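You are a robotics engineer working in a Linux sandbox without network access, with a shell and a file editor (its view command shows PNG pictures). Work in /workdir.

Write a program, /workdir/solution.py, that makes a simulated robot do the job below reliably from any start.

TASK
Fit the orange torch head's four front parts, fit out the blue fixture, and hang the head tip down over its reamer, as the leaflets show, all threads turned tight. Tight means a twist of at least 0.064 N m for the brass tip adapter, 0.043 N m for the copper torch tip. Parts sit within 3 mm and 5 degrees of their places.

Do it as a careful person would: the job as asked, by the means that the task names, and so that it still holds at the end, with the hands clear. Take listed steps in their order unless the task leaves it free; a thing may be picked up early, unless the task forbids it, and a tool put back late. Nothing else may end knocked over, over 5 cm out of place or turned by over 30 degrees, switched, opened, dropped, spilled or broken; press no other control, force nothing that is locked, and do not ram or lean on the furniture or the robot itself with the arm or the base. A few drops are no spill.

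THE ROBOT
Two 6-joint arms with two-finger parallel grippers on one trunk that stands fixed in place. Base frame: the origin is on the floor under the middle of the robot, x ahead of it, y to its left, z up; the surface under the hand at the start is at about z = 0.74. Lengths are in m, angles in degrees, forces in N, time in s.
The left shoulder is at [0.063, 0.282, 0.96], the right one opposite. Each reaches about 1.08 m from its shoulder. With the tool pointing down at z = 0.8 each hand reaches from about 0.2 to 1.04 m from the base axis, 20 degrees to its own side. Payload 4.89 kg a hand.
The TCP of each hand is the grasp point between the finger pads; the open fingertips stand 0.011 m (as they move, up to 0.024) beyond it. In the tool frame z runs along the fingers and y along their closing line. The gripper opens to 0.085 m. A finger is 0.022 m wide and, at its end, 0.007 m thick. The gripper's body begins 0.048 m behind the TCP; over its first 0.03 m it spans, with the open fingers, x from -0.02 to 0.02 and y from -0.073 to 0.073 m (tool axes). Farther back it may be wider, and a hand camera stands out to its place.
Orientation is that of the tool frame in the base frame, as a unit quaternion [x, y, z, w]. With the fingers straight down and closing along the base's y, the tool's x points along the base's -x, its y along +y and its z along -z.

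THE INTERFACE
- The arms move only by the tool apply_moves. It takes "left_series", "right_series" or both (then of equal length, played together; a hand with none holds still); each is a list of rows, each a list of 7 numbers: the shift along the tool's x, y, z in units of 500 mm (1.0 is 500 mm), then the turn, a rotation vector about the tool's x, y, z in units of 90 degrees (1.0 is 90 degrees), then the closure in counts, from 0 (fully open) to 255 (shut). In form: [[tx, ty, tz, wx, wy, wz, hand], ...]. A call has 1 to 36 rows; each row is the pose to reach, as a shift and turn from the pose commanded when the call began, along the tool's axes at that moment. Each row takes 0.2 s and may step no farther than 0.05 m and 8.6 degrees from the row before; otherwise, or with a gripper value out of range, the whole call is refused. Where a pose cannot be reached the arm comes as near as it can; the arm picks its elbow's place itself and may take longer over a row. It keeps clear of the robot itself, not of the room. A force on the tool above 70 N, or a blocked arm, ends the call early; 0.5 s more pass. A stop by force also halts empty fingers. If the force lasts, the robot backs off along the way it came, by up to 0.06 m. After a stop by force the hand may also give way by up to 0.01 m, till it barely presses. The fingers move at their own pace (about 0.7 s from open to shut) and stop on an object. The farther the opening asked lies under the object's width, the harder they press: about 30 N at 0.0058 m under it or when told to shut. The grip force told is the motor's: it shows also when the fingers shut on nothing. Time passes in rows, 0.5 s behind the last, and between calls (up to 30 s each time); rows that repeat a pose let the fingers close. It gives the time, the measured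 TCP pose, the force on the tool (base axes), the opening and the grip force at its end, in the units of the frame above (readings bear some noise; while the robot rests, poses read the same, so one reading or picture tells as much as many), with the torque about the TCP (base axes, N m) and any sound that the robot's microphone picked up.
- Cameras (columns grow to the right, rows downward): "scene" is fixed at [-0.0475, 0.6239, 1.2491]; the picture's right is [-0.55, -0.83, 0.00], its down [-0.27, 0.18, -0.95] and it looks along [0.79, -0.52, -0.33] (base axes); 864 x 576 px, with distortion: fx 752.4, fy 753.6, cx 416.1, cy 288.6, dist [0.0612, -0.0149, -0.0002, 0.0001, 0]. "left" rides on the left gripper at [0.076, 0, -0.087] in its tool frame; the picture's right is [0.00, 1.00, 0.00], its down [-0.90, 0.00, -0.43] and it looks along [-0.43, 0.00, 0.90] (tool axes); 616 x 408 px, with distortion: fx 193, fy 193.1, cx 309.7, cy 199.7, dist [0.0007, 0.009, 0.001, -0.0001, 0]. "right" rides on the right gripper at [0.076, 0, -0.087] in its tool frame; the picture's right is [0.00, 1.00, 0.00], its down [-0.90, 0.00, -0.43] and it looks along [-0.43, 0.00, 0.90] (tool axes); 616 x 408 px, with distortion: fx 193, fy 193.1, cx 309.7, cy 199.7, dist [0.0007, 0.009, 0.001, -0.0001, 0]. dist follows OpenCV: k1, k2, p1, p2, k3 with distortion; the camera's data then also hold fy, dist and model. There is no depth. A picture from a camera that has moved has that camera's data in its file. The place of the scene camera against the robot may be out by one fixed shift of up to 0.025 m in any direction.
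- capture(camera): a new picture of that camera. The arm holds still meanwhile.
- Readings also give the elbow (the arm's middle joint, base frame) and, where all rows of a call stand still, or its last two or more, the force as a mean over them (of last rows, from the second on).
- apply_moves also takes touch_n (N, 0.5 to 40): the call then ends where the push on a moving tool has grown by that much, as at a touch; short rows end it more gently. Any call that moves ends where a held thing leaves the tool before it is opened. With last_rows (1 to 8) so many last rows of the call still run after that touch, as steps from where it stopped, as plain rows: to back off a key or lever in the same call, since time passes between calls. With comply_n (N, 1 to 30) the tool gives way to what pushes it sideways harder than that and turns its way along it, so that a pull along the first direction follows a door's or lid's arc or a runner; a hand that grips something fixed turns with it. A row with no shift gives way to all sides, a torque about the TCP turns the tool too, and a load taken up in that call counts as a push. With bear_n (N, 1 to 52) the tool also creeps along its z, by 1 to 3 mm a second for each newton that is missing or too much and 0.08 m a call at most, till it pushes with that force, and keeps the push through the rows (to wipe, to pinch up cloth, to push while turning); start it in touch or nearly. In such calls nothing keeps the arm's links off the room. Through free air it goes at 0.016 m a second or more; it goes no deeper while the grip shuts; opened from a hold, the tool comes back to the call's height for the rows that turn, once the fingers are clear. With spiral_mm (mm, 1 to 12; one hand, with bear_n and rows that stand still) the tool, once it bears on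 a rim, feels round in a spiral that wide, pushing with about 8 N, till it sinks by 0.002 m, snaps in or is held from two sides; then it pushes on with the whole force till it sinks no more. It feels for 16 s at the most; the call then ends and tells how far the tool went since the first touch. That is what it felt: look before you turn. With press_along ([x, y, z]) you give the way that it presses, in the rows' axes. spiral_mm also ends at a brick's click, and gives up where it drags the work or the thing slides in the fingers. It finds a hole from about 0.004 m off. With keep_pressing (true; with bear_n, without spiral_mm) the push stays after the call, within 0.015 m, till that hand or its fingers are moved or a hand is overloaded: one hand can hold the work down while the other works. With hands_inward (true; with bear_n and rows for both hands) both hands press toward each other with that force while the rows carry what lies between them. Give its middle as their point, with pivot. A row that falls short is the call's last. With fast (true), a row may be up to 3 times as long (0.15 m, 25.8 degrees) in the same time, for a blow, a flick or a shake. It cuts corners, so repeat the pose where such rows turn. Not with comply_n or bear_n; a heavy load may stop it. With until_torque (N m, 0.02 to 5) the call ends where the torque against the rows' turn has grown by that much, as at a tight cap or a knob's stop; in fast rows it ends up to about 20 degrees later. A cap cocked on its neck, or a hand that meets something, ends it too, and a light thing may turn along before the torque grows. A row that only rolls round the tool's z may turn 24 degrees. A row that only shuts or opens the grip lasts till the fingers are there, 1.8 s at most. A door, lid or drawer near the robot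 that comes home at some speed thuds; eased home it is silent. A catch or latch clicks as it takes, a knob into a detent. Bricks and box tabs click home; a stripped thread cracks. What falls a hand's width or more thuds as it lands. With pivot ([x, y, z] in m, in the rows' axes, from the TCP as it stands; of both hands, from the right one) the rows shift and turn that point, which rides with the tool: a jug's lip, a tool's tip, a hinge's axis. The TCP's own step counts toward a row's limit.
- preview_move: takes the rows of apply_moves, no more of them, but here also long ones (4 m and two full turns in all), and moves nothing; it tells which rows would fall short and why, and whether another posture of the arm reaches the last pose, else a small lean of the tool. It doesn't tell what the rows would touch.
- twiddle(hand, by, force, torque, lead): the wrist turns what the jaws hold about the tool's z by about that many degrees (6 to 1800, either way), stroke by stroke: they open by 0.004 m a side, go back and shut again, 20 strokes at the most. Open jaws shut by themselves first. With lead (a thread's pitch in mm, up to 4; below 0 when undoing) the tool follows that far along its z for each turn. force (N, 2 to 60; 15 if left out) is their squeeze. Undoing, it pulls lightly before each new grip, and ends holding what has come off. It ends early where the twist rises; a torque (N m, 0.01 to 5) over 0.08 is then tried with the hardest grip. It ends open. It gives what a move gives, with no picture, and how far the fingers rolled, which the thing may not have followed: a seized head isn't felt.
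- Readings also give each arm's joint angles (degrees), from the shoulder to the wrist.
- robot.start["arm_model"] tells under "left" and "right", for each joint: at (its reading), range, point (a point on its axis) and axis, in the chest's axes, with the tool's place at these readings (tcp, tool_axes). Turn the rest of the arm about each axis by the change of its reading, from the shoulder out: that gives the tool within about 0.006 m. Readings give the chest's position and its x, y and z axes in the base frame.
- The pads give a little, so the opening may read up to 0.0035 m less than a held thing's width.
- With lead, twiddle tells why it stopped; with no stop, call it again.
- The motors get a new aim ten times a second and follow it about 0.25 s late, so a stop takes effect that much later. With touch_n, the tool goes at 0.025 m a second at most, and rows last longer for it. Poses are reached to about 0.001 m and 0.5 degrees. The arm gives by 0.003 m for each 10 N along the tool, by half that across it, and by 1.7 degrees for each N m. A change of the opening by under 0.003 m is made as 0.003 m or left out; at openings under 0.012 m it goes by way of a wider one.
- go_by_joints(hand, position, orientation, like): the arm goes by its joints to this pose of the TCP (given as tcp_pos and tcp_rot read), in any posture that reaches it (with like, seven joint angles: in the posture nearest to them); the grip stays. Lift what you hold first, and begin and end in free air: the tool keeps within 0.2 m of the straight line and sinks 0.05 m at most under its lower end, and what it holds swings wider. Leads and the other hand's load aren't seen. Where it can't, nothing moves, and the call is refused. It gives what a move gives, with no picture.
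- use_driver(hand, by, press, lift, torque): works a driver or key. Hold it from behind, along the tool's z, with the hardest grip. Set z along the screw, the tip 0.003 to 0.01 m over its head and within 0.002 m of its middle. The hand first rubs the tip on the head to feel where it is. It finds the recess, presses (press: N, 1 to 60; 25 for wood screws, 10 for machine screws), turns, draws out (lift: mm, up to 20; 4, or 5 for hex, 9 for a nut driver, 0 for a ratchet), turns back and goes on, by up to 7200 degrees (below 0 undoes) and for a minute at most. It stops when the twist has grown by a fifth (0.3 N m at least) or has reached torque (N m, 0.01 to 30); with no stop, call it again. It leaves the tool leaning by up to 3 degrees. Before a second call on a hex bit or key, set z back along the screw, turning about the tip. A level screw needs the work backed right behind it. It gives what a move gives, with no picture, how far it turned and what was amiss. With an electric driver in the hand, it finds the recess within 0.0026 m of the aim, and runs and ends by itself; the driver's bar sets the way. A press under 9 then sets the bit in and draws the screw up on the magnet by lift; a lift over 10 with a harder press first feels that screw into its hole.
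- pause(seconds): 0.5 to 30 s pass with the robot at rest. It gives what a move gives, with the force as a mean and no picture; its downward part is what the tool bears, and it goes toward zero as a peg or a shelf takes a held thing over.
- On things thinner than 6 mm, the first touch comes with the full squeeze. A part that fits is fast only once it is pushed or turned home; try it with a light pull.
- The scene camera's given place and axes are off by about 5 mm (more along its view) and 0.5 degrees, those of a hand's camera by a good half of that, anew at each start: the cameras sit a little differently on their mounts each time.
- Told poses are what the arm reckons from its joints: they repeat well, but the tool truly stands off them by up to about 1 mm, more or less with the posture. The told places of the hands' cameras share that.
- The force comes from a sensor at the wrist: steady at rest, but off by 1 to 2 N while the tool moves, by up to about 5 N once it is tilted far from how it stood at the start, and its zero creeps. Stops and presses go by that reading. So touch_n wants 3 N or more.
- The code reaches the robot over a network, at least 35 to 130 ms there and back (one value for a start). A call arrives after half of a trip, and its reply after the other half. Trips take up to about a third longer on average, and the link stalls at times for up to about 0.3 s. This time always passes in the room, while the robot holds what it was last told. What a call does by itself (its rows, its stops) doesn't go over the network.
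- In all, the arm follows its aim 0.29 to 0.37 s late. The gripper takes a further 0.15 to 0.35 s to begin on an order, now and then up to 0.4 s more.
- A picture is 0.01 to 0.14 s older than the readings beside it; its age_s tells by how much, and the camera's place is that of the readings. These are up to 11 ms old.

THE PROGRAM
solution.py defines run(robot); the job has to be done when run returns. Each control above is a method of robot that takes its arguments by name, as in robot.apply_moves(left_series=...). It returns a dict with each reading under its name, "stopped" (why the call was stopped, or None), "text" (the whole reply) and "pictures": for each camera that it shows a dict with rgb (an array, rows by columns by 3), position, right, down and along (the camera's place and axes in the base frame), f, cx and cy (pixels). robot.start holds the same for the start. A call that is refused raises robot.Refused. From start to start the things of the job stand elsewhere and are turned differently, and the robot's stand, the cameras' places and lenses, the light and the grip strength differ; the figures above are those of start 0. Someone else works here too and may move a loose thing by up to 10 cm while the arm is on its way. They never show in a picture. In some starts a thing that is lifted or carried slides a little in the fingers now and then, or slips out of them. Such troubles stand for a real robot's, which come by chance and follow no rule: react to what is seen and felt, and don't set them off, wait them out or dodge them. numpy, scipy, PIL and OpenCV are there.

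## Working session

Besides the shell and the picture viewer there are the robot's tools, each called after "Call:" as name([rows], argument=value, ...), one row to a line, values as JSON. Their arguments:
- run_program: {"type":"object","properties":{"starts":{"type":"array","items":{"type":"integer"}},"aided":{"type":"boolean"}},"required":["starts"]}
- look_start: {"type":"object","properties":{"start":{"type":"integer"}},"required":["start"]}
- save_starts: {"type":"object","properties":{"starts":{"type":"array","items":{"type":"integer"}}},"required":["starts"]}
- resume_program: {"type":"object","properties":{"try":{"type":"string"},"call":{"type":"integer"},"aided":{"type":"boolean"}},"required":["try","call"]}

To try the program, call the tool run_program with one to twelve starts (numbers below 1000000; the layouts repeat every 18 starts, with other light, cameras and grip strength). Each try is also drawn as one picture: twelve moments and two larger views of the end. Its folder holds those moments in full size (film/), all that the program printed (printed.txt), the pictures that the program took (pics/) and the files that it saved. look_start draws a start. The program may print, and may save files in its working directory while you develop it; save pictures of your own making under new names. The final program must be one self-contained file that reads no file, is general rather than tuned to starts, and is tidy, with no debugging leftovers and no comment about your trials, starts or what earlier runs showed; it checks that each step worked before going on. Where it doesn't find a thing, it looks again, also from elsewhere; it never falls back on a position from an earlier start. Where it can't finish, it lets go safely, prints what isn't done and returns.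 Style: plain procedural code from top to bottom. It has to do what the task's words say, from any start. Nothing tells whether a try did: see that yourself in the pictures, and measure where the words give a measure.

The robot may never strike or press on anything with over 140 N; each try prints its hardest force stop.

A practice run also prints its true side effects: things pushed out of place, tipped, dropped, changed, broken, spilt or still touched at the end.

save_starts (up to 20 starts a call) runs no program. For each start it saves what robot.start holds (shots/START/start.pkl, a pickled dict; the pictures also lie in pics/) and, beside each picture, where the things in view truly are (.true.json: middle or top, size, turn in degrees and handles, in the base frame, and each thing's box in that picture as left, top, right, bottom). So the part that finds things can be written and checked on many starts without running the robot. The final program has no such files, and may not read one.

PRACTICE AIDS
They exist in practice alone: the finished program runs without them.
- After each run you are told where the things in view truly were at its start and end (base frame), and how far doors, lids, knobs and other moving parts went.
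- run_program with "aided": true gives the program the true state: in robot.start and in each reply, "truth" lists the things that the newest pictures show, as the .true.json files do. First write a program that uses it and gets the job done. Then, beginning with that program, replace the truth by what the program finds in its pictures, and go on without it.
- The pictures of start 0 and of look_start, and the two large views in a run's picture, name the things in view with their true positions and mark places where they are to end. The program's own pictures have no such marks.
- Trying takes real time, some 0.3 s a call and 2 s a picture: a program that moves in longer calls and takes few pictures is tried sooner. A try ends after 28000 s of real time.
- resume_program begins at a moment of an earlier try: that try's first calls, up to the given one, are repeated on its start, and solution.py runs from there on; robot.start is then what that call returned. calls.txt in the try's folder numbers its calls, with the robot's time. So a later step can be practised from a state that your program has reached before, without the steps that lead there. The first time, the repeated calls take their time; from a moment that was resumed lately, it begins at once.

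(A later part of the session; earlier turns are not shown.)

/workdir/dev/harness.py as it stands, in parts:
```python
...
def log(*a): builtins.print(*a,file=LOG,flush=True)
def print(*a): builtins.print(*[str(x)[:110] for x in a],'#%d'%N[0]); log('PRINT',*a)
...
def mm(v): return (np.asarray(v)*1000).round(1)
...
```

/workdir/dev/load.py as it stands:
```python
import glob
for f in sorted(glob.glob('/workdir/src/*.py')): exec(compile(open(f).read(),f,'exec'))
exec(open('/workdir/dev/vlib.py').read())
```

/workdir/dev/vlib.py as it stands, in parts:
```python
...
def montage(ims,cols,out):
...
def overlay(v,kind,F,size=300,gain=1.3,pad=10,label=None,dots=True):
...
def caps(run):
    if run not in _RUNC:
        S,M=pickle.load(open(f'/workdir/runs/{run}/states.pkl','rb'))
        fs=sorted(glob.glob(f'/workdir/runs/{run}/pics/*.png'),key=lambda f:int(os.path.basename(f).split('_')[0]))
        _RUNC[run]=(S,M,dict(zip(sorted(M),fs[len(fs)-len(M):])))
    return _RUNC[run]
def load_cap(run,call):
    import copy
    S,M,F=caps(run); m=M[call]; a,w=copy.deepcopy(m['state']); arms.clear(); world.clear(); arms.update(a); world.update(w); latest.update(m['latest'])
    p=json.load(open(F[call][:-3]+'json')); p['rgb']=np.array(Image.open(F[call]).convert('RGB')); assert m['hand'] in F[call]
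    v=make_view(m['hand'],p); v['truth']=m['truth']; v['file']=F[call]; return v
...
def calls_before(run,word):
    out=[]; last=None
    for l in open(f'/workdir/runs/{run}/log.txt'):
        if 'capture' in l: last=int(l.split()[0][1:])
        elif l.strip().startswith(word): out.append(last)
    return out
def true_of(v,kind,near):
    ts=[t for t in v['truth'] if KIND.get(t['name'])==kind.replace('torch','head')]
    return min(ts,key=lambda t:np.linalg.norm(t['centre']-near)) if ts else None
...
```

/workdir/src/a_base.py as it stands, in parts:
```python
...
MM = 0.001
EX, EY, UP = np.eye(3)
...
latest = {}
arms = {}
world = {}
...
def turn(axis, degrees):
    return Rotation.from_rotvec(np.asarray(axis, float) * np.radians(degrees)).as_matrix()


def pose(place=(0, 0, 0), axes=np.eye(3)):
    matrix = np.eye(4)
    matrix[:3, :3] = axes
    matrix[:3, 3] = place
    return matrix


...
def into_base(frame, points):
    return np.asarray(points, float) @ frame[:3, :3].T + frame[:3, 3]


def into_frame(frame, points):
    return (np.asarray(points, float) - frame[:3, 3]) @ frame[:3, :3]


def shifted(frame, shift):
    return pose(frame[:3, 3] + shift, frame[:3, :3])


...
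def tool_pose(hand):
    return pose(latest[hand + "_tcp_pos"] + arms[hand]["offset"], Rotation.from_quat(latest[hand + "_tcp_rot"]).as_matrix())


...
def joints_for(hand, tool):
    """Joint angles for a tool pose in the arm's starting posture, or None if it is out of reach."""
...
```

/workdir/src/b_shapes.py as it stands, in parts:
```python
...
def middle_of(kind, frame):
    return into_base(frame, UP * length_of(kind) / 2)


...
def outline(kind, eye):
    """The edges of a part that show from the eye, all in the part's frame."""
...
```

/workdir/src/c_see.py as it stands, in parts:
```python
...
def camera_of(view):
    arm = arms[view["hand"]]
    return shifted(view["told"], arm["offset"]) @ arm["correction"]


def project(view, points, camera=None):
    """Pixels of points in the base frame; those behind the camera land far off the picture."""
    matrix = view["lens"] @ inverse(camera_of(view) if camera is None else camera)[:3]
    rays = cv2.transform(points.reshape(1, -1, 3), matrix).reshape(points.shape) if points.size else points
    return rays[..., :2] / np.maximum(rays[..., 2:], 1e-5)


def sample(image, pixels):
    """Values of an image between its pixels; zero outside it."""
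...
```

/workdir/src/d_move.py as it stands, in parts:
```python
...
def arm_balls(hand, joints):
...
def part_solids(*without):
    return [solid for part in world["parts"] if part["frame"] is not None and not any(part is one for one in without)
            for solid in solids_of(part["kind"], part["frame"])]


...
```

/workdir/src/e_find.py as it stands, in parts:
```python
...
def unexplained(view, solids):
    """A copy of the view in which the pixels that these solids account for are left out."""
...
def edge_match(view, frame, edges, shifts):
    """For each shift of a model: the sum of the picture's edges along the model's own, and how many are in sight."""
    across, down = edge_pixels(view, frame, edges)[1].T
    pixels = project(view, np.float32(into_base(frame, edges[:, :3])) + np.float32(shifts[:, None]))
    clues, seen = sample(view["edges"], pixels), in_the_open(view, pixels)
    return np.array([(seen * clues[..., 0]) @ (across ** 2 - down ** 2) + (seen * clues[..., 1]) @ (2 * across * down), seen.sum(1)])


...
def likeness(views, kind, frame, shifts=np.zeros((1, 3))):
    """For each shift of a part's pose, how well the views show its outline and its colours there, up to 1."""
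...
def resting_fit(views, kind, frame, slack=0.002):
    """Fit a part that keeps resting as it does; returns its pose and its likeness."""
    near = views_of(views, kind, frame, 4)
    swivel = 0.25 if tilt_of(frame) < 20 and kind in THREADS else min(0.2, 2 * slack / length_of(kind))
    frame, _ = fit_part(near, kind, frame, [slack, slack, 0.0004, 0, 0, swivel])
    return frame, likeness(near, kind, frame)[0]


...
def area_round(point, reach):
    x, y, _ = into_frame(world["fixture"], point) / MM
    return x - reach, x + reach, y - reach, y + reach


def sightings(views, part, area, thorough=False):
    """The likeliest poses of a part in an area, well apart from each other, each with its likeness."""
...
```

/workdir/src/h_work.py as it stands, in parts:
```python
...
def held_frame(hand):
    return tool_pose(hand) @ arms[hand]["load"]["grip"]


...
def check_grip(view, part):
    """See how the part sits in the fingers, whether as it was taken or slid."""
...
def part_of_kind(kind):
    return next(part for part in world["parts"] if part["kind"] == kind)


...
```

```bash
cd /workdir && cat > /tmp/t.py <<'E'
exec(open('/workdir/dev/load.py').read())
for run,c in (('018_start15',200),('018_start15',230),('018_start1',64)):
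    v=load_cap(run,c); h=v['hand']; j=np.array(latest[h+'_joint angles'])[[0,1,3,4,5,6]]
    print(h,j,joints_for(h,tool_pose(h))); b=arm_balls(h,j); print(mm(b[[0,7,10,22,23,28,29,33]]).tolist())
print(arms['left']['range'],arms['left']['points'],arms['left']['tool_length'])
for run in ('018_start1','018_start4','018_start5','018_start6','018_start13'):
    c=calls_before(run,'inhand head')[0]; c0=calls_before(run,'pregrasp head')[0]
    v=load_cap(run,c0); h=v['hand']; F0,T0=np.array(latest[h+'_contact_force']),np.array(latest[h+'_torque'])
    v=load_cap(run,c); F,T=np.array(latest[h+'_contact_force'])-F0,np.array(latest[h+'_torque'])-T0
    fr=held_frame(h); a=np.cross(fr[:3,2],F); z=(T-np.cross(fr[:3,3]-tool_pose(h)[:3,3],F))@a/(a@a)
    G=arms[h]['load']['grip']; zc=-G[0,3]/G[0,2]
    print(run,F,T,'com',mm(z),'grip height',mm(zc),latest[h+'_width'])
E
OMP_NUM_THREADS=1 python3 /tmp/t.py; grep -h "inhand head" runs/018_start{4,5,6,13,8}/log.txt | cut -c1-200
```

```text
left [ 42.1  47.9 134.4 240.4 109.   11.4] [ 42.1125  47.9468 134.386  240.5233 109.0311  11.462 ]
[[-32.5, 317.7, 960.0, 62.0], [201.5, 106.3, 1244.9, 62.0], [289.3, 203.6, 1244.9, 65.0], [277.6, 214.1, 853.3, 48.0], [291.0, 228.9, 853.3, 47.0], [192.6, 119.9, 853.3, 47.0], [184.7, 127.0, 836.3, 47.0], [231.7, 84.4, 938.2, 47.0]]
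right [ 43.2  47.8 133.1 238.7 109.8  12. ] [ 43.2855  47.8247 133.1645 238.7945 109.9191  12.0327]
[[-34.2, -319.3, 960.0, 62.0], [195.2, -103.7, 1245.5, 62.0], [284.9, -199.1, 1245.5, 65.0], [280.4, -203.4, 853.6, 48.0], [294.1, -217.9, 853.6, 47.0], [193.4, -110.8, 853.6, 47.0], [185.6, -118.1, 836.7, 47.0], [232.3, -74.4, 938.2, 47.0]]
left [ 41.8  66.5 124.7 272.7 111.9   3. ] None
[[-32.0, 317.1, 960.0, 62.0], [258.5, 57.3, 1129.5, 62.0], [345.9, 155.0, 1129.5, 65.0], [289.0, 205.8, 744.9, 48.0], [302.4, 220.7, 744.9, 47.0], [204.4, 111.1, 745.0, 47.0], [202.2, 113.1, 725.1, 47.0], [215.4, 101.3, 843.7, 47.0]]
[[-170.  170.]
 [ -95.  112.]
 [   2.  164.]
 [ -66.  273.]
 [-170.  170.]
 [-175.  175.]] [[0.0599 0.42   0.96  ]
 [0.0788 0.2833 0.96  ]
 [0.1935 0.4314 1.3634]
 [0.5766 0.4842 1.2989]
 [0.5939 0.3584 1.2989]
 [0.6931 0.372  1.199 ]] 0.24200096234015228
018_start1 [ 0.6  0.7 -5.9] [-0.11  0.06 -0.04] com 87.9 grip height 62.6 0.0549
018_start4 [ 0.1  0.2 -5.8] [ 0.03  0.04 -0.04] com 72.6 grip height 75.6 0.0512
018_start5 [ 0.  -0.1 -6.4] [-0.01  0.01 -0.03] com 84.0 grip height 76.3 0.0516
018_start6 [ 0.1  0.3 -5.5] [-0.12  0.02 -0.02] com 75.4 grip height 48.6 0.0547
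018_start13 [-0.6  0.2 -5.9] [-0.13 -0.07 -0.01] com 68.4 grip height 49.1 0.0554
  inhand head [61.9  0.  51.6] lean 55.0 side 0.0 -> [61.5  0.1 53.3] lean 54.4 side -0.0 shares 0.59 0.61 [477.3 288.1 801.5] tilt 91.6 az 127 ERR [-0.7  1.1  0.5] true tilt 92
  inhand head [61.5  0.1 53.3] lean 54.4 side -0.0 -> [62.7  0.8 52.4] lean 54.5 side -0.1 shares 0.55 0.55 [573.5 136.6 894.1] tilt 0.1 az 94 ERR [-1.5  0.6  2.1] true tilt 1
  inhand head [53.8  0.  61.9] lean 44.9 side 0.0 -> [53.8  0.2 62.5] lean 44.7 side -0.0 shares 0.66 0.69 [643.1 298.6 801.9] tilt 91.7 az 70 ERR [0.1 1.6 0.9] true tilt 92
  inhand head [53.8  0.2 62.5] lean 44.7 side -0.0 -> [54.1  0.7 62.8] lean 44.5 side -0.1 shares 0.62 0.65 [674.1  85.2 894.4] tilt 0.2 az 124 ERR [-0.9  0.2  1.4] true tilt 0
  inhand head [39.9  0.  35.5] lean 55.1 side -0.0 -> [39.2 -0.2 35.9] lean 55.1 side 0.1 shares 0.64 0.67 [599.7 428.6 800.5] tilt 92.1 az 91 ERR [ 0.7  1.6 -0.5] true tilt 92
  inhand head [39.2 -0.2 35.9] lean 55.1 side 0.1 -> [39.5  0.7 35.7] lean 55.0 side 0.0 shares 0.60 0.60 [627.2 235.  894.5] tilt 0.1 az -116 ERR [1.2 1.  1.5] true tilt 0
  inhand head [49.1  0.   7.5] lean 90.3 side 0.0 -> [49.   0.7  7.3] lean 90.2 side -0.1 shares 0.55 0.54 [531.5 444.1 802.1] tilt 92.2 az 79 ERR [-0.5  1.1  1.1] true tilt 92
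  inhand head [49.   0.7  7.3] lean 90.2 side -0.1 -> [48.9  0.4  6.8] lean 90.4 side -0.0 shares 0.54 0.53 [500.   55.5 795.1] tilt 92.3 az 120 ERR [-1.   0.5  1.1] true tilt 92
  inhand head [53.8 -0.  61.5] lean 44.9 side 0.0 -> [53.6  0.8 63.3] lean 45.2 side -0.2 shares 0.58 0.60 [494.7  53.5 799. ] tilt 91.9 az 120 ERR [-1.3  0.5 -1. ] true tilt 92
  inhand head [53.6  0.8 63.3] lean 45.2 side -0.2 -> [54.6  0.3 62.7] lean 45.3 side -0.1 shares 0.61 0.64 [675.1 235.5 894.5] tilt 0.3 az 25 ERR [ 0.1 -0.5  1.5] true tilt 0
  inhand head [47.3  0.  67.9] lean 37.9 side -0.0 -> [46.7  0.2 68.6] lean 37.7 side -0.0 shares 0.68 0.69 [442.8 266.9 872.7] tilt 0.1 az -172 ERR [-1.2 -0.1  0.7] true tilt 0
  inhand head [46.7  0.2 68.6] lean 37.7 side -0.0 -> [46.8  0.4 69. ] lean 37.6 side -0.1 shares 0.71 0.72 [424.4 184.9 895.3] tilt 0.5 az -135 ERR [-0.6 -0.1  1.3] true tilt 0
```

View /workdir/runs/018_start12/film.png

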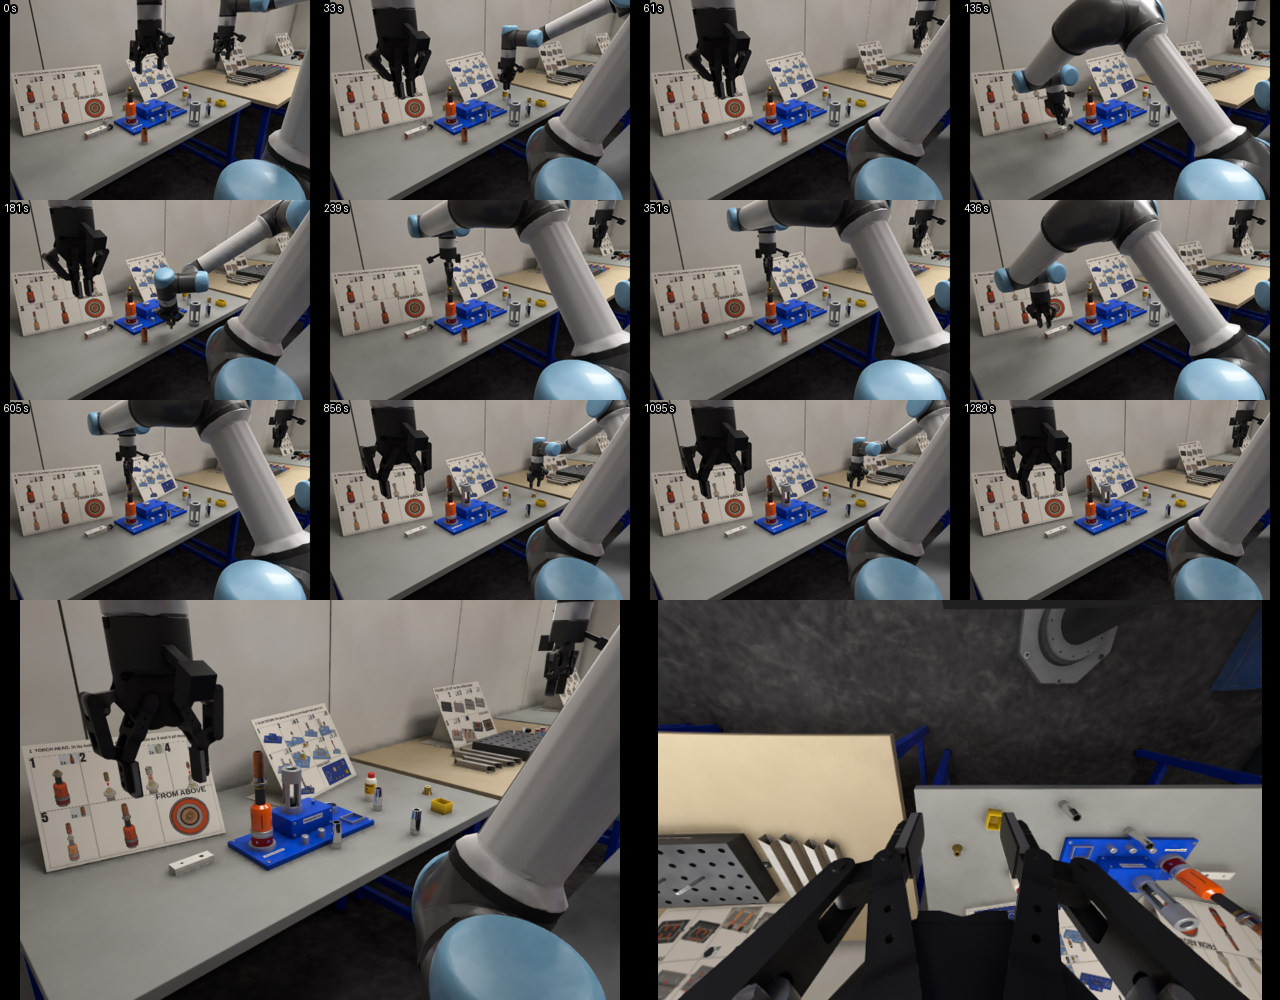

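```bash
cd /workdir && sed -n '/MARK spray cup 250/,/MARK spray cup 272/p' runs/018_start12/log.txt | grep -v "capture" | tail -16 | cut -c1-200; echo; sed -n '/MARK reamer 209/,/MARK reamer 376/p' runs/018_start4/log.txt | grep -E "peck|inhand|seat|grasp" | cut -c1-200 | sed 's/  peck reamer//' | tr '\n' ' ' | cut -c1-2200; echo; sed -n '/MARK reamer 376/,/MARK rest/p' runs/018_start4/log.txt | grep -E "peck|inhand|seat|grasp" | cut -c1-200; for r in 8 13; do sed -n '/MARK reamer/,/MARK rest/p' runs/018_start$r/log.txt | grep -E "peck|inhand|seat|grasp" | cut -c1-200 | sed 's/  peck reamer//' | tr '\n' ' '; echo; done
```

```text
  sight spray cup 3 0.72 [ 735.1 -532.7  753.1] tilt 180.0 az 30
  inspected spray cup True [ 735.1 -532.7  753.1] tilt 180.0 az 30 ERR [ 1.1 -0.7  0.1] true tilt 180
  grasp spray cup lay right cost 27.3 room 0.02 [ 0.  -0.  -0.7] lean 180.0 side 0.0
  SLOW choose_grasp 14
   #263 t793  r n21 [0.7337, -0.531, 0.8289] F[-0.4, 0.3, 0.0] w54.0 g0 
  pregrasp spray cup like 0.68 moved [ 0.2  0.1 -0.1] [ 735.3 -532.6  753. ] tilt 180.0 az 22 ERR [ 1.3 -0.6  0. ] true tilt 180
   #265 t795  r n3 [0.7341, -0.5313, 0.8094] F[-0.2, -0.3, 0.2] w54.0 g0 
   #266 t796 {'touch_n': 8} r n1 [0.7341, -0.5312, 0.8096] F[-0.2, -0.4, 0.2] w54.0 g0 
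   #267 t797 {'touch_n': 8} r n1 [0.7331, -0.5304, 0.8084] F[-0.3, -0.1, 0.2] w54.0 g0 
   #268 t798 {'touch_n': 8} r n1 [0.7333, -0.532, 0.8087] F[0.1, 0.1, 0.1] w54.0 g0 
   #269 t801 {'touch_n': 6} r n11 [0.7333, -0.5307, 0.766] F[0.4, -0.2, -0.1] w54.0 g0 
   #270 t802  r n1 [0.7339, -0.5309, 0.7692] F[-0.8, -0.7, 6.6] w26.0 g29 
   #271 t804  r n1 [0.7341, -0.531, 0.7687] F[0.3, 0.0, -0.6] w54.4 g0 
   #272 t806  r n4 [0.7324, -0.531, 0.8266] F[-0.1, -0.3, -1.1] w54.4 g0 
PRINT spray cup: the fingers did not close on it
MARK spray cup 272 real 951

  grasp reamer seat left cost 0.5 room 0.02 [ 0.  0. 49.] lean -0.0 side 0.0   pregrasp reamer like 0.48 moved [ 0.6  0.3 -0. ] [736.9 171.1 759. ] tilt 0.0 az -175 ERR [ 0.9  1.1 -0. ] true tilt 0   inhand reamer [-0.2  0.  49. ] lean -0.1 side -0.0 -> [-0.6  0.1 49. ] lean -0.1 side -0.0 shares 0.39 0.49 [600.   14.4 875. ] tilt 0.3 az -140 ERR [ 1.  -0.6  1. ] true tilt 1   seat reamer [ 0.4  0.2 -0. ] share 0.49  [ 0.8 -0.3 12.7]  [ 0.2 -0.8 13.9]  [ 0.4  0.2 13.8]  [ 0.4 -0.7 13.6]  [-1.   0.8 15.3]  [-0.7  1.8 15.2]   inhand reamer [-0.6  0.1 49. ] lean -0.1 side -0.0 -> [-0.6  0.2 49. ] lean -0.1 side -0.0 shares 0.48 0.53 [599.2  17.2 875.7] tilt 0.2 az -84 ERR [ 0.2  0.2 -0.3] true tilt 1   seat reamer [ 0.3 -0.1  0. ] share 0.53  [ 0.5 -0.3 13.4]  [ 0.  -0.3 14. ]  [ 0.2  0.2 14. ]  [-0.1  0.3 14.2]  [-0.2 -0.4 14.2]  [ 1.3  0.  13.4]  [-0.4 -0.9 14.3]  [ 0.9  0.2 13.7]  [-0.5  1.6 15.3]  [-2.1  0.1 15.3]   inhand reamer [-0.6  0.2 49. ] lean -0.1 side -0.0 -> [-0.6  0.3 49. ] lean -0.1 side -0.0 shares 0.41 0.54 [597.7  15.8 875.6] tilt 0.3 az 27 ERR [ 0.7 -0.2 -0.4] true tilt 1   seat reamer [ 0.1 -0.1  0. ] share 0.54  [ 0.7 -0.1 12.8]  [ 0.  -0.4 13.9]  [ 0.3  0.7 14. ]  [-1.3  0.5 15.3]  [-1.3 -0.8 15.2]  [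 0.8 -0.7 13.5]  [-0.9  1.8 15.4]  [ 1.  -0.1 13.5]  [ 0.7  1.3 14.5]  [ 0.2 -0.9 13.8]  [ 0.8 -0.8 13.5]  [ 1.7 -0.3 13.3]  [ 0.5 -1.6 14.3]  [ 2.  -0.1 13.9]  [ 1.5  0.  13.5]  [ 1.4 -0.9 13.1]  [-2.1  0.  15.5]  [-0.8 -2.2 15.3]  [ 1.   0.6 14.1]  [-1.5 -1.7 15.2]  [ 1.1  2.4 15.3]  [ 1.8 -2.  14.4]  [-1.6  1.2 15.3]  [ 0.1  2.1 15.3] PRINT reamer: it would not go onto its seat   inhand reamer [-0.6  0.3 49. ] lean -0.1 side -0.0 -> [-0.6  0.3 48.9] lean -0.1 side -0.1 shares 0.44 0.56 [399.3  30.6 789.6] tilt 0.2 az -65 ERR [ 0.3 -0.4  0.6] true tilt 0 

  grasp reamer seat left cost 0.0 room 0.02 [ 0.  0. 49.] lean -0.0 side -0.0
  pregrasp reamer like 0.48 moved [-0.2  0.3 -0. ] [400.2  29.9 758.7] tilt 0.0 az -130 ERR [ 1.2 -0.1 -0.3] true tilt 0
  inhand reamer [ 0.3 -0.  48.9] lean 0.2 side 0.0 -> [-0.2  0.  48.9] lean 0.1 side -0.0 shares 0.48 0.57 [599.9  16.2 874.9] tilt 0.3 az 0 ERR [ 0.9  0.2 -0.1] true tilt 1
  seat reamer [ 0.3 -0.1  0. ] share 0.55
  peck reamer [ 0.8 -0.6  0. ]
  seated reamer share 0.68 [ 1.2 -0.1 -0.1] [600.8  15.4 831.6] tilt 0.2 az 3 ERR [ 0.8  0.4 -0.4] true tilt 0
  grasp reamer seat left cost 0.1 room 0.02 [-0.  0. 49.] lean -0.0 side 0.0   pregrasp reamer like 0.55 moved [ 0.6 -0.1  0. ] [480.6 325.1 763. ] tilt 0.0 az -83 ERR [ 0.6  0.1 -0. ] true tilt 0   inhand reamer [-0.1 -0.  48.9] lean -0.2 side 0.0 -> [ 0.   0.1 49. ] lean -0.2 side -0.0 shares 0.54 0.58 [451.   65.7 876.4] tilt 0.3 az 158 ERR [ 0.  -0.3 -0.6] true tilt 0   seat reamer [ 0.1 -0.2  0. ] share 0.55  [ 0.2 -0.6 12.5]  [ 0.4 -0.5 12.6]  [-0.1  0.1 13.7]  [ 0.7 -0.6  9.3]  [ 1.1 -1.1 13.5]  [ 0.4 -1.  12.8]   inhand reamer [ 0.   0.1 49. ] lean -0.2 side -0.0 -> [ 0.   0.2 49. ] lean -0.2 side -0.0 shares 0.53 0.58 [449.8  64.6 876.5] tilt 0.3 az 35 ERR [ 0.8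 -0.4 -0.5] true tilt 0   seat reamer [ 0.  -0.2  0. ] share 0.48  [ 0.7 -0.5 -0. ]   seated reamer share 0.70 [ 0.4 -0.6 -0.1] [450.2  65.  831.6] tilt 0.2 az 119 ERR [ 0.2  0.  -0.4] true tilt 0 
  grasp reamer seat left cost 0.3 room 0.02 [-0.  0. 49.] lean 0.0 side -0.0   pregrasp reamer like 0.54 moved [ 0.7  0.  -0. ] [731.  375.5 762.9] tilt 0.0 az -84 ERR [-0.   0.5 -0.1] true tilt 0   inhand reamer [ 0.2  0.  48.6] lean -0.1 side 0.0 -> [ 0.2  0.  48.6] lean -0.2 side -0.0 shares 0.47 0.55 [699.4 115.7 875.4] tilt 0.5 az 158 ERR [ 0.4 -0.3 -0.6] true tilt 1   seat reamer [0.2 0.  0. ] share 0.52  [ 0.4 -0.2 13. ]  [ 0.4 -0.2 12.4]  [ 0.2  0.6 14.1]  [ 0.4 -0.6 13.2]  [-0.1 -0.7 13.8]  [ 0.3  0.3 13.8]   inhand reamer [ 0.2  0.  48.6] lean -0.2 side -0.0 -> [ 0.   0.  48.7] lean -0.3 side -0.0 shares 0.47 0.55 [699.3 116.8 875.6] tilt 0.1 az 12 ERR [ 0.3 -0.2 -0.4] true tilt 0   seat reamer [ 0.2 -0.3  0. ] share 0.53  [ 0.5 -0.3  0.1]   seated reamer share 0.69 [ 0.8 -0.3 -0.1] [700.4 115.1 831.6] tilt 0.1 az 156 ERR [ 0.4  0.1 -0.4] true tilt 0 
```

```bash
cd /workdir && pk(){ sed -n "/MARK $2/,/MARK [a-z]/p" runs/018_start$1/log.txt | grep -E "peck|inhand|  seat" | sed -E 's/  peck [a-z ]*//; s/.*inhand.*-> /IN /; s/side.*ERR/ERR/; s/ +/ /g; s/\[ /[/g; s/ tilt.*ERR/ ERR/' | tr '\n' ' '; echo; echo; }; pk 12 diffuser; pk 6 diffuser; pk 6 spatter; pk 8 flask; pk 8 spatter; pk 8 "reserve 328"; pk 4 "reserve 519"; pk 15 "adapter 47"; pk 15 "reserve 435"; pk 6 head
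cat > /tmp/t.py <<'E'
exec(open('/workdir/dev/load.py').read())
ims=[]
for run,w,i in (('018_start15','inhand adapter',0),('018_start15','inhand adapter',2),('018_start12','inhand diffuser',0),('018_start12','inhand diffuser',1)):
    v=load_cap(run,calls_before(run,w)[i]); p=arms[v['hand']]['load']; check_grip(v,p); ims.append(overlay(v,p['kind'],held_frame(v['hand']),300,label=run+w,pad=20))
for i in (0,1):
    v=load_cap('018_start8',calls_before('018_start8','pregrasp adapter')[i]); p=part_of_kind('adapter'); u=unexplained(v,part_solids(p)); F,s=resting_fit([u],'adapter',p['frame'],.0025); ims.append(overlay(u,'adapter',F,300,label='%.2f'%s,pad=40))
for i in (0,2):
    v=load_cap('018_start15',calls_before('018_start15','pregrasp tip')[i]); p=part_of_kind('tip'); u=unexplained(v,part_solids(p)); F,s=resting_fit([u],'tip',p['frame'],.0025); ims.append(overlay(u,'tip',F,300,label='%.2f'%s,pad=15+30*i))
montage(ims,4,'/workdir/v/a.png')
E
OMP_NUM_THREADS=1 python3 /tmp/t.py
```

```text
IN [-1.3 -0.2 29.2] lean -0.1 ERR [1.3 1.7 -2.8] true tilt 0  seat diffuser [0.6 0.7 0. ] share 0.82 [0.1 -0.1 29.8] [-0. 0.2 29.5] [-0.7 -0.4 29.6] [0.2 -1.3 29.7] [1.4 0.5 29.3] [-1.5 0.8 29.6] IN [-1.7 -0.1 26.5] lean 0.4 ERR [1.6 2. -3.4] true tilt 0  seat diffuser [0.5 0.8 0. ] share 0.80 [-0.1 0.1 29.4] [0.6 -0.5 29.3] [-0.7 -0.7 29.2] [1. 1.3 -1.5]  seated diffuser share 0.73 [0.8 1.4 -1.5] [776.1 135.9 951.5] ERR [1.1 0.9 -2.5] true tilt 0  seated diffuser share 0.79 [0.6 0.8 -1.6] [775.8 135.2 951.4] ERR [0.8 0.2 -1.6] true tilt 0 

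IN [-0.2 0.3 29.3] lean -0.5 ERR [1. -0. 0.4] true tilt 0  seat diffuser [0.1 -0.1 0. ] share 0.85 [-0.1 0.7 32.1] [0. -0.4 31.5] [0.1 -0.1 31.6] [-0.7 0. 1.4]  seated diffuser share 0.76 [-0.4 0.2 1.4] [626.1 235. 954.4] ERR [1.1 -0. 0.4] true tilt 0  seated diffuser share 0.74 [-0.1 0.3 0. ] [626.5 235.1 953. ] ERR [1.5 0.1 0. ] true tilt 0 

IN [-1.3 -0.2 35. ] lean -0.2 ERR [2.8 0.8 0.3] true tilt 0  seat spatter cup [0.2 -0. -0. ] share 0.65 [-0.1 -0.1 9.7] [0.8 -0.8 9.6] [0.4 1.5 9.4] [-1.2 1.1 9.8] [-1. -0.3 9.9] [1.2 0.5 -0.4]  seated spatter cup share 0.81 [1.2 -0.2 -0.5] [584.9 -52.4 772.5] ERR [1.9 -0.4 -0.5] true tilt 0 

IN [0.1 -0.2 69.1] lean -0.4 ERR [-0.3 0.5 -0.1] true tilt 1  seat flask [-0.2 -0.2 -0. ] share 0.32 [-0.1 0.5 13.8] [0.2 0.4 15.2] [-0.2 0.2 19.1] [-0.1 1.3 0.1]  seated flask share 0.85 [-0.7 0.6 -0.2] [471. -98.9 802.3] ERR [-0. 1.1 0.3] true tilt 0 

IN [-0.4 0.1 34.5] lean -0.2 ERR [0.5 0.9 -0.2] true tilt 0  seat spatter cup [-0.2 0.1 0. ] share 0.59 [-0.6 0.5 9.6] [-0.6 -0.6 9.5] [0.8 -0.4 -0.5]  seated spatter cup share 0.82 [0.2 -0.3 -0.5] [381.9 -101.6 772.5] ERR [-0.1 0.4 -0.5] true tilt 0 

IN [-0.6 0.1 51.6] lean -0.2 ERR [-0.4 1.6 0.9] true tilt 0  seat reserve [-0.3 0. 0. ] share 0.35 [0.9 0.1 19.9] [0.3 0.2 19.5] [-0.5 0.5 19.7] [0.1 -1.2 20.9] [0.2 1.3 0.6]  seated reserve share 0.63 [-0.1 0.9 0. ] [364.7 96.6 792. ] ERR [-0.3 0.6 0. ] true tilt 0 

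IN [0.5 0.5 51.4] lean 0.0 ERR [-0.1 1.9 1.1] true tilt 1  seat reserve [-0.1 0.1 0. ] share 0.73 [-0.2 0.2 19.8] [0.5 -0.1 20. ] [-0.3 0.1 19.8] [0.6 -0.5 20.1] [0.6 1.3 20.3] [-1.4 -0.6 20.2] IN [0.1 0.5 51.2] lean -2.0 ERR [0.2 1.7 1.2] true tilt 2  seat reserve [-0.4 0.2 0. ] share 0.60 [0.8 0.2 0.7]  seated reserve share 0.70 [1.3 0.3 0.1] [516. -68.2 792.1] ERR [-0. 0.8 0.1] true tilt 0 

IN [2.2 0.3 44.3] lean 1.9 ERR [-2. 0.4 3.3] true tilt 2  seat adapter [-0.3 0.2 0. ] share 0.56 [0.3 0.1 11.1] [-0.2 -1.1 11.1] [-1. -0.2 6.4] [-0.6 0.6 6.3] [0.6 -0.4 6.3] [1.2 0.7 6.6] IN [1.9 0.5 44.3] lean 1.8 ERR [-1.3 0.4 2.6] true tilt 1  seat adapter [0.2 0.8 0. ] share 0.56 [-0.7 0.1 6.7] [0.3 0. 6.7] [-0.5 -0.6 6.4] [-0.5 0.2 6.4] [-0.1 -1.4 6.5] [0.6 0.3 6.5] [1. -0.9 6.5] [-0.3 0.9 6.7] [1. -0.1 6.7] [-0.2 0.1 6.5] IN [1.5 0.3 47.9] lean 5.3 ERR [0.5 0. -0.6] true tilt 3  seat adapter [-0. 0.4 0. ] share 0.57 IN [1.5 0.7 47.8] lean 5.4 ERR [1.1 -0.9 -0.3] true tilt 0 

IN [0.2 -0.1 51.8] lean 0.1 ERR [0.3 0.3 -0.2] true tilt 0  seat reserve [-0.3 0.1 -0. ] share 0.53 [0.2 -0. 5.6]  seated reserve share 0.58 [0.4 0.3 0.1] [565.6 -168.7 792.1] ERR [0.6 0.3 0.1] true tilt 0 

IN [39.2 -0.2 35.9] lean 55.1 ERR [0.7 1.6 -0.5] true tilt 92 IN [39.5 0.7 35.7] lean 55.0 ERR [1.2 1. 1.5] true tilt 0  seat head [0. 1.1 -0. ] share 0.35 [0.1 0.3 9.6] [-0.2 -0.5 9.6] [0.6 -0.4 1. ]  seated head share 0.61 [0.6 1.5 0.9] [626.6 235.8 853.9] ERR [1.6 0.8 0.9] true tilt 0 

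(1200, 600)
```

View /workdir/v/a.png

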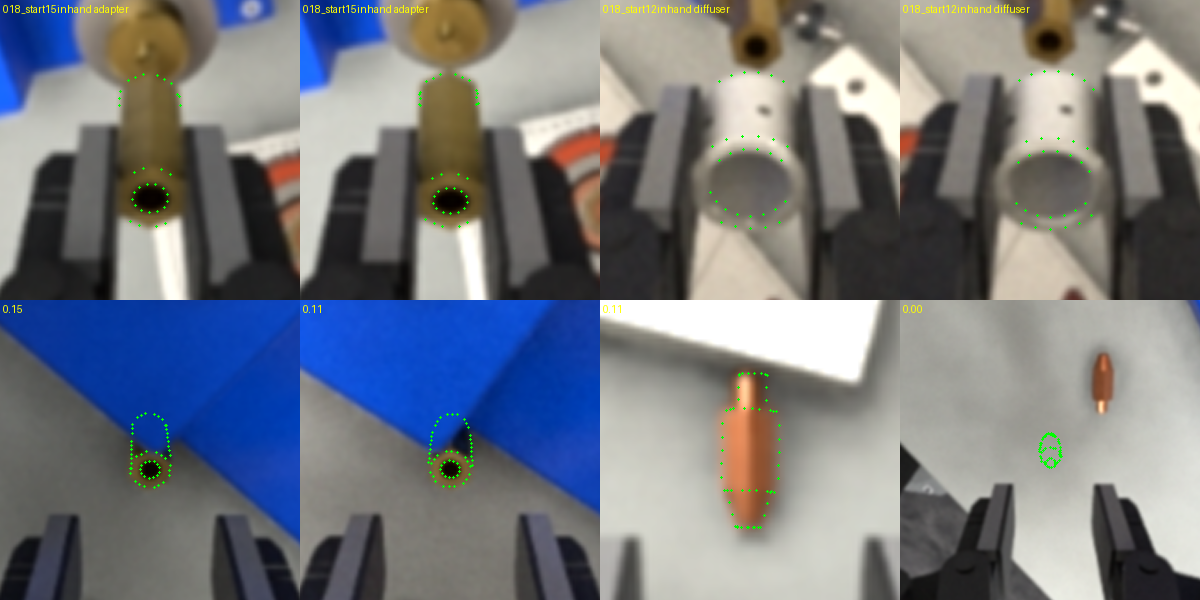

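```bash
cd /workdir && sed -n '/MARK diffuser/,/MARK tip/p' runs/018_start12/log.txt | grep -v "'touch_n': 8" | cut -c1-150 | sed -n '1,48p' | grep -v peck; grep -h -E "peck (tip|adapter)" runs/01[578]*/log.txt | awk '{print $2,$NF}' | tr -d ']' | sort | awk '{a[$1]=a[$1]" "$2} END{for(k in a) print k,a[k]}'
cat > /tmp/t.py <<'E'
exec(open('/workdir/dev/load.py').read())
for run,i in (('018_start15',0),('018_start15',1),('018_start15',3),('017_start2',0),('017_start2',1)):
    v=load_cap(run,calls_before(run,'pregrasp tip')[i]); p=part_of_kind('tip'); u=unexplained(v,part_solids(p)); F,s=resting_fit([u],'tip',p['frame'],.0025)
    eye=into_frame(F,camera_of(u)[:3,3]); e=outline('tip',eye); t,n=edge_match(u,F,e,np.zeros((1,3)))
    px=project(u,into_base(F,np.outer([10,14,18],UP)*MM)); c=sample(u['smooth'],px); ti=-np.diff(np.log(c+10),axis=1)-arms[v['hand']]['cast']
    print(run,'%.2f'%s,t,n,t/(n+12),c[1],np.degrees(np.arctan2(ti[:,1],ti[:,0])),np.linalg.norm(ti,axis=1))
E
OMP_NUM_THREADS=1 python3 /tmp/t.py
```

```text
MARK diffuser 91 real 415
  grasp diffuser seat left cost 3.0 room 0.02 [ 0.   0.  29.3] lean -0.0 side 0.0
   #92 t333  l n10 [0.8912, 0.2159, 0.8194] F[-0.1, 0.3, -0.1] w40.3 g0 
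   #93 capture left
  pregrasp diffuser like 0.68 moved [ 0.1 -0.  -0. ] [891.7 215.5 751.1] tilt 0.0 az -164 ERR [ 0.7 -0.5  0.1] true tilt 0
   #94 t335  l n3 [0.8919, 0.2153, 0.7995] F[-0.1, -0.2, -0.1] w40.3 g0 
   #95 t337 {'touch_n': 6} l n8 [0.8918, 0.2157, 0.7696] F[-0.4, -0.2, -0.3] w40.3 g0 
   #96 t339  l n1 [0.8918, 0.2157, 0.7696] F[-0.5, -0.3, 0.0] w19.1 g29 
   #97 t341  l n6 [0.8915, 0.2156, 0.8043] F[-0.4, 0.0, -0.7] w19.1 g29 
   #98 t345  l n14 [0.7752, 0.1339, 1.0334] F[0.3, 0.4, -0.5] w19.1 g28 
   #99 capture left
  inhand diffuser [ 0.1  0.  29.5] lean -0.0 side 0.0 -> [-1.3 -0.2 29.2] lean -0.1 side 0.0 shares 0.59 0.71 [ 776.3  134.7 1015.2] tilt 0.2 az -102 
  seat diffuser [0.6 0.7 0. ] share 0.82
   #100 t347  l n4 [0.7759, 0.134, 1.0088] F[-0.2, 0.1, -0.3] w19.1 g29 
   #102 t351 {'touch_n': 6} l n27 [0.7748, 0.1342, 1.001] F[0.1, 0.4, 0.7] w19.1 g29 stopped in row 16 (left hand): TOUCH
   #103 t352  l n1 [0.7747, 0.1344, 1.005] F[-0.5, 0.0, -0.9] w19.1 g29 
   #107 t358 {'touch_n': 6} l n25 [0.7747, 0.1345, 1.0007] F[-0.5, -0.1, 0.8] w19.1 g29 stopped in row 11 (left hand): TOUCH
   #108 t359  l n1 [0.7746, 0.1345, 1.0051] F[-0.5, 0.0, -0.4] w19.1 g29 
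   #110 t363 {'touch_n': 6} l n25 [0.774, 0.1339, 1.0008] F[-0.4, -0.1, 0.8] w19.1 g29 stopped in row 11 (left hand): TOUCH
   #111 t364  l n1 [0.7739, 0.1337, 1.0054] F[-0.5, 0.2, -0.6] w19.1 g29 
   #114 t368 {'touch_n': 6} l n25 [0.7749, 0.133, 1.0009] F[0.1, 0.1, 0.8] w19.1 g28 stopped in row 10 (left hand): TOUCH
   #115 t369  l n1 [0.7748, 0.1331, 1.005] F[-0.3, -0.3, -0.5] w19.1 g29 
   #117 t373 {'touch_n': 6} l n25 [0.7761, 0.1348, 1.0005] F[-0.1, 0.0, 0.7] w19.1 g29 stopped in row 11 (left hand): TOUCH
   #118 t374  l n1 [0.7759, 0.1348, 1.0048] F[-0.2, 0.2, -0.1] w19.1 g28 
   #122 t380 {'touch_n': 6} l n25 [0.7732, 0.1351, 1.0008] F[-0.5, 0.1, 0.7] w19.1 g28 stopped in row 11 (left hand): TOUCH
   #123 t381  l n1 [0.7733, 0.1349, 1.0048] F[-0.2, 0.2, -0.8] w19.1 g29 
   #124 t382  l n4 [0.7732, 0.1348, 1.0331] F[0.1, -0.1, -0.6] w19.1 g28 
   #125 capture left
  inhand diffuser [-1.3 -0.2 29.2] lean -0.1 side 0.0 -> [-1.7 -0.1 26.5] lean 0.4 side 0.0 shares 0.47 0.58 [ 774.6  136.  1017.6] tilt 0.4 az 46 ERR
  seat diffuser [0.5 0.8 0. ] share 0.80
   #126 t384  l n4 [0.7743, 0.1343, 1.0052] F[-0.2, 0.1, 0.1] w19.1 g29 
   #127 t388 {'touch_n': 6} l n27 [0.7743, 0.1342, 0.9979] F[-0.5, -0.2, 0.9] w19.1 g29 stopped in row 16 (left hand): TOUCH
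   #128 t389  l n1 [0.7745, 0.1341, 1.0019] F[0.0, 0.2, -0.8] w19.1 g29 
   #130 t393 {'touch_n': 6} l n24 [0.775, 0.1336, 0.9978] F[-0.4, 0.2, 1.0] w19.1 g29 stopped in row 10 (left hand): TOUCH
   #131 t394  l n1 [0.775, 0.1337, 1.0021] F[-0.2, 0.0, -0.6] w19.1 g28 
   #134 t398 {'touch_n': 6} l n25 [0.7737, 0.1334, 0.9977] F[0.2, -0.2, 0.6] w19.1 g30 stopped in row 10 (left hand): TOUCH
   #135 t399  l n1 [0.7736, 0.1334, 1.002] F[0.1, 0.4, -0.6] w19.1 g29 
   #139 t408 {'touch_n': 6} l n24 [0.7752, 0.135, 0.9826] F[-0.1, 0.1, 0.1] w19.1 g29 
   #140 t414 {'touch_n': 6} l n24 [0.7754, 0.1354, 0.967] F[-0.2, 0.2, 1.0] w19.1 g28 stopped in row 24 (left hand): TOUCH
tip  3.1 3.2 3.2 3.4 3.4 3.4 3.5 3.5 3.6 3.6 3.7 3.8 4.3 4.3
adapter   11.1 11.1 3.1 3.2 3.2 3.2 3.3 3.3 3.3 3.3 3.4 3.4 3.4 3.4 3.8 6.3 6.3 6.4 6.4 6.4 6.5 6.5 6.5 6.5 6.6 6.7 6.7 6.7 6.7
018_start15 0.11 [7.8885] [60.] [0.1096] [140.4911  82.0262  50.4779] [39.1465 37.7094 37.1373] [0.6597 0.6232 0.621 ]
018_start15 0.13 [9.3822] [60.] [0.1303] [122.3629  69.8942  40.8808] [39.0679 39.1924 38.382 ] [0.6652 0.6529 0.6299]
018_start15 0.23 [16.5835] [60.] [0.2303] [85.3273 46.8872 28.9129] [35.97   33.8353 35.2638] [0.5974 0.59   0.6031]
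017_start2 0.23 [15.7104] [57.] [0.2277] [251.6609 207.6146 155.2297] [49.9977 57.5222 62.601 ] [0.3434 0.2717 0.2518]
017_start2 0.28 [20.0083] [60.] [0.2779] [121.4975  63.0956  37.2431] [34.1634 35.4189 35.5524] [0.6598 0.6734 0.7336]
```

```bash
cd /workdir && grep -E "adapter" runs/018_start4/log.txt | grep -E "inhand|seated" | sed 's/.*shares//' ; sed -n '/MARK reserve 305/,/MARK reserve 539/p' runs/018_start1/log.txt | grep -E "sight|inspected|pregrasp|inhand" | cut -c1-200 | head -12
cat > /tmp/t.py <<'E'
exec(open('/workdir/dev/load.py').read())
run='018_start1'; M=sorted(caps(run)[1]); c=[c for c in calls_before(run,'inspected reserve')][0]; i=M.index(c)
V=[load_cap(run,k) for k in M[i-2:i+1]]; p=[p for p in world['parts'] if p['kind']=='reserve'][1]; print(true_of(V[-1],'reserve',p['frame'][:3,3]))
found=sightings(V,p,area_round(middle_of('reserve',p['frame']),35),True); F=found[0][0]; U=[unexplained(v,[]) for v in V]
t=true_of(V[-1],'reserve',F[:3,3]); G=F@pose(UP*.072,turn(EY,180)); G=shifted(G,t['centre']-middle_of('reserve',G)); G,s=resting_fit(U,'reserve',G); print(found[0][1],s)
montage([overlay(v,'reserve',f,300,label='%.2f'%likeness([v],'reserve',f)[0]) for f in (F,G) for v in U],3,'/workdir/v/a.png')
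E
OMP_NUM_THREADS=1 python3 /tmp/t.py
```

```text
 0.83 0.85 [399.4 134.4 784.9] tilt 0.1 az -96 ERR [ 0.4 -0.6  0.9] true tilt 0
 0.87 0.88 [575.1 137.3 995.5] tilt 0.4 az 38 ERR [1.1 0.3 0.5] true tilt 1
  seated adapter share 0.76 [0.7 0.2 2.5] [574.9 135.7 960.5] tilt 0.1 az 95 ERR [0.9 0.7 0.5] true tilt 0
  seated adapter share 0.64 [ 1.2 -0.2  0.1] [575.4 135.4 958.1] tilt 0.1 az 60 ERR [0.4 0.4 0.1] true tilt 0
  sight reserve 3 0.48 [ 625.5 -181.1  769.3] tilt 90.0 az -1; 0.40 [ 625.3 -117.3  769.4] tilt 90.0 az -0
  sight reserve 3 0.23 [ 607.7 -151.1  769.4] tilt 90.0 az 92; 0.20 [ 624.9 -184.3  769.4] tilt 90.0 az -178
  sight reserve 3 0.23 [ 608.4 -111.4  769.4] tilt 90.0 az -91; 0.13 [639.  -85.6 792. ] tilt 0.0 az -107
  sight reserve 3 0.35 [ 512.5 -218.   753.5] tilt 90.0 az 150; 0.22 [ 498.8 -240.9  753.5] tilt 90.0 az -31
  inspected reserve True [ 512.5 -218.   753.5] tilt 90.0 az 150 ERR [ 4.5  8.  -0.5] true tilt 90
  pregrasp reserve like 0.18 moved [-2.4 -2.2 -0. ] [ 511.4 -218.   753.5] tilt 90.0 az 146 ERR [ 3.4  8.  -0.5] true tilt 90
  sight reserve 3 0.40 [ 596.4 -164.7  769.5] tilt 90.0 az -91; 0.39 [ 511.9 -218.6  753.4] tilt 90.0 az 151
  sight reserve 3 0.26 [ 608.2 -152.   791.9] tilt 0.0 az -8; 0.25 [ 605.  -165.4  769.4] tilt 90.0 az -91
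  sight reserve 3 0.35 [ 512.  -218.9  753.2] tilt 90.0 az -31; 0.22 [ 498.1 -241.2  753.3] tilt 90.0 az -31
  inspected reserve True [ 512.  -218.9  753.2] tilt 90.0 az -31 ERR [ 4.   7.1 -0.8] true tilt 90
  pregrasp reserve like 0.23 moved [ 2.4  2.4 -0. ] [ 512.9 -218.8  753.2] tilt 90.0 az -36 ERR [ 4.9  7.2 -0.8] true tilt 90
  inhand reserve [-34.6  -0.   24.8] lean -74.8 side 0.0 -> [-32.8  -0.2  26. ] lean -72.1 side -0.0 shares 0.33 0.49 [499.6  -0.4 807.7] tilt 2.6 az -86 ERR [-0.4 -0.4  0.7] true tilt 180
{'name': 'silver reserve nozzle', 'centre': [0.508, -0.226, 0.754], 'size': [0.027, 0.027, 0.072], 'yaw': 59.0, 'tilt': 90, 'foot_top_z': [0.737, 0.77]}
0.3464171065200769 0.3105672954335034
(900, 600)
```

View /workdir/v/a.png

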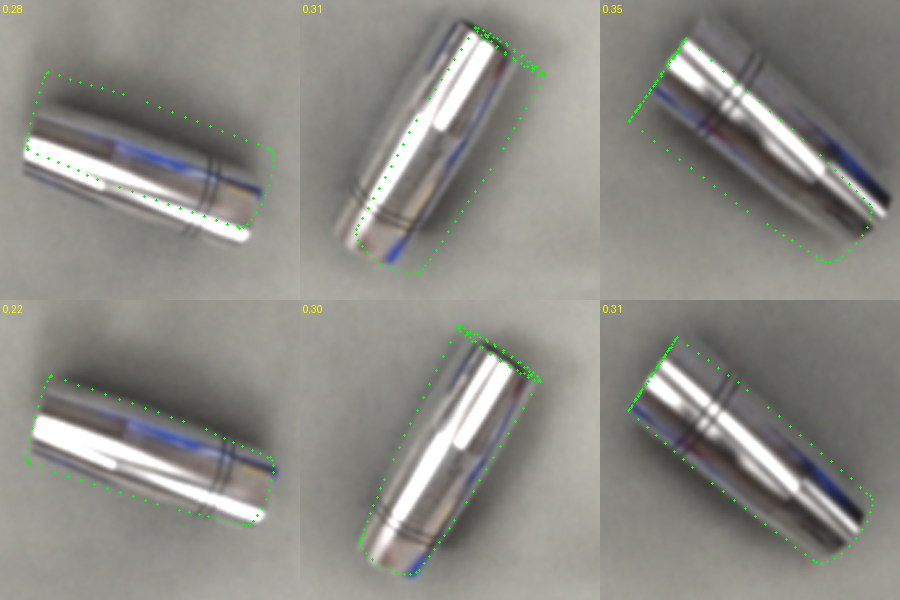

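```bash
cd /workdir && df -h /workdir | tail -1; du -sh runs; grep -l preview dev/*.py; grep -h -i -m3 "short" runs/00[3-8]*/printed.txt runs/00[3-8]*/log.txt 2>/dev/null | cut -c1-400 | head -5; python3 - <<'E'
import pickle
d=pickle.load(open('/workdir/shots/0/start.pkl','rb'))
print([k for k in d]); print(d['arm_model'].keys(), d['arm_model']['left'].keys())
E
```

```text
/dev/vda        252G  2.7G   79G   4% /
1.2G	runs
['stopped', 'text', 'time_s', 'left_tcp_pos', 'left_tcp_rot', 'left_contact_force', 'left_torque', 'left_width', 'left_grasp_force', 'left_joint angles', 'left_elbow', 'right_tcp_pos', 'right_tcp_rot', 'right_contact_force', 'right_torque', 'right_width', 'right_grasp_force', 'right_joint angles', 'right_elbow', 'chest position', 'chest axes', 'pictures', 'arm_model']
dict_keys(['left', 'right']) dict_keys(['at', 'range', 'point', 'axis', 'slides', 'tcp', 'tool_axes'])
```

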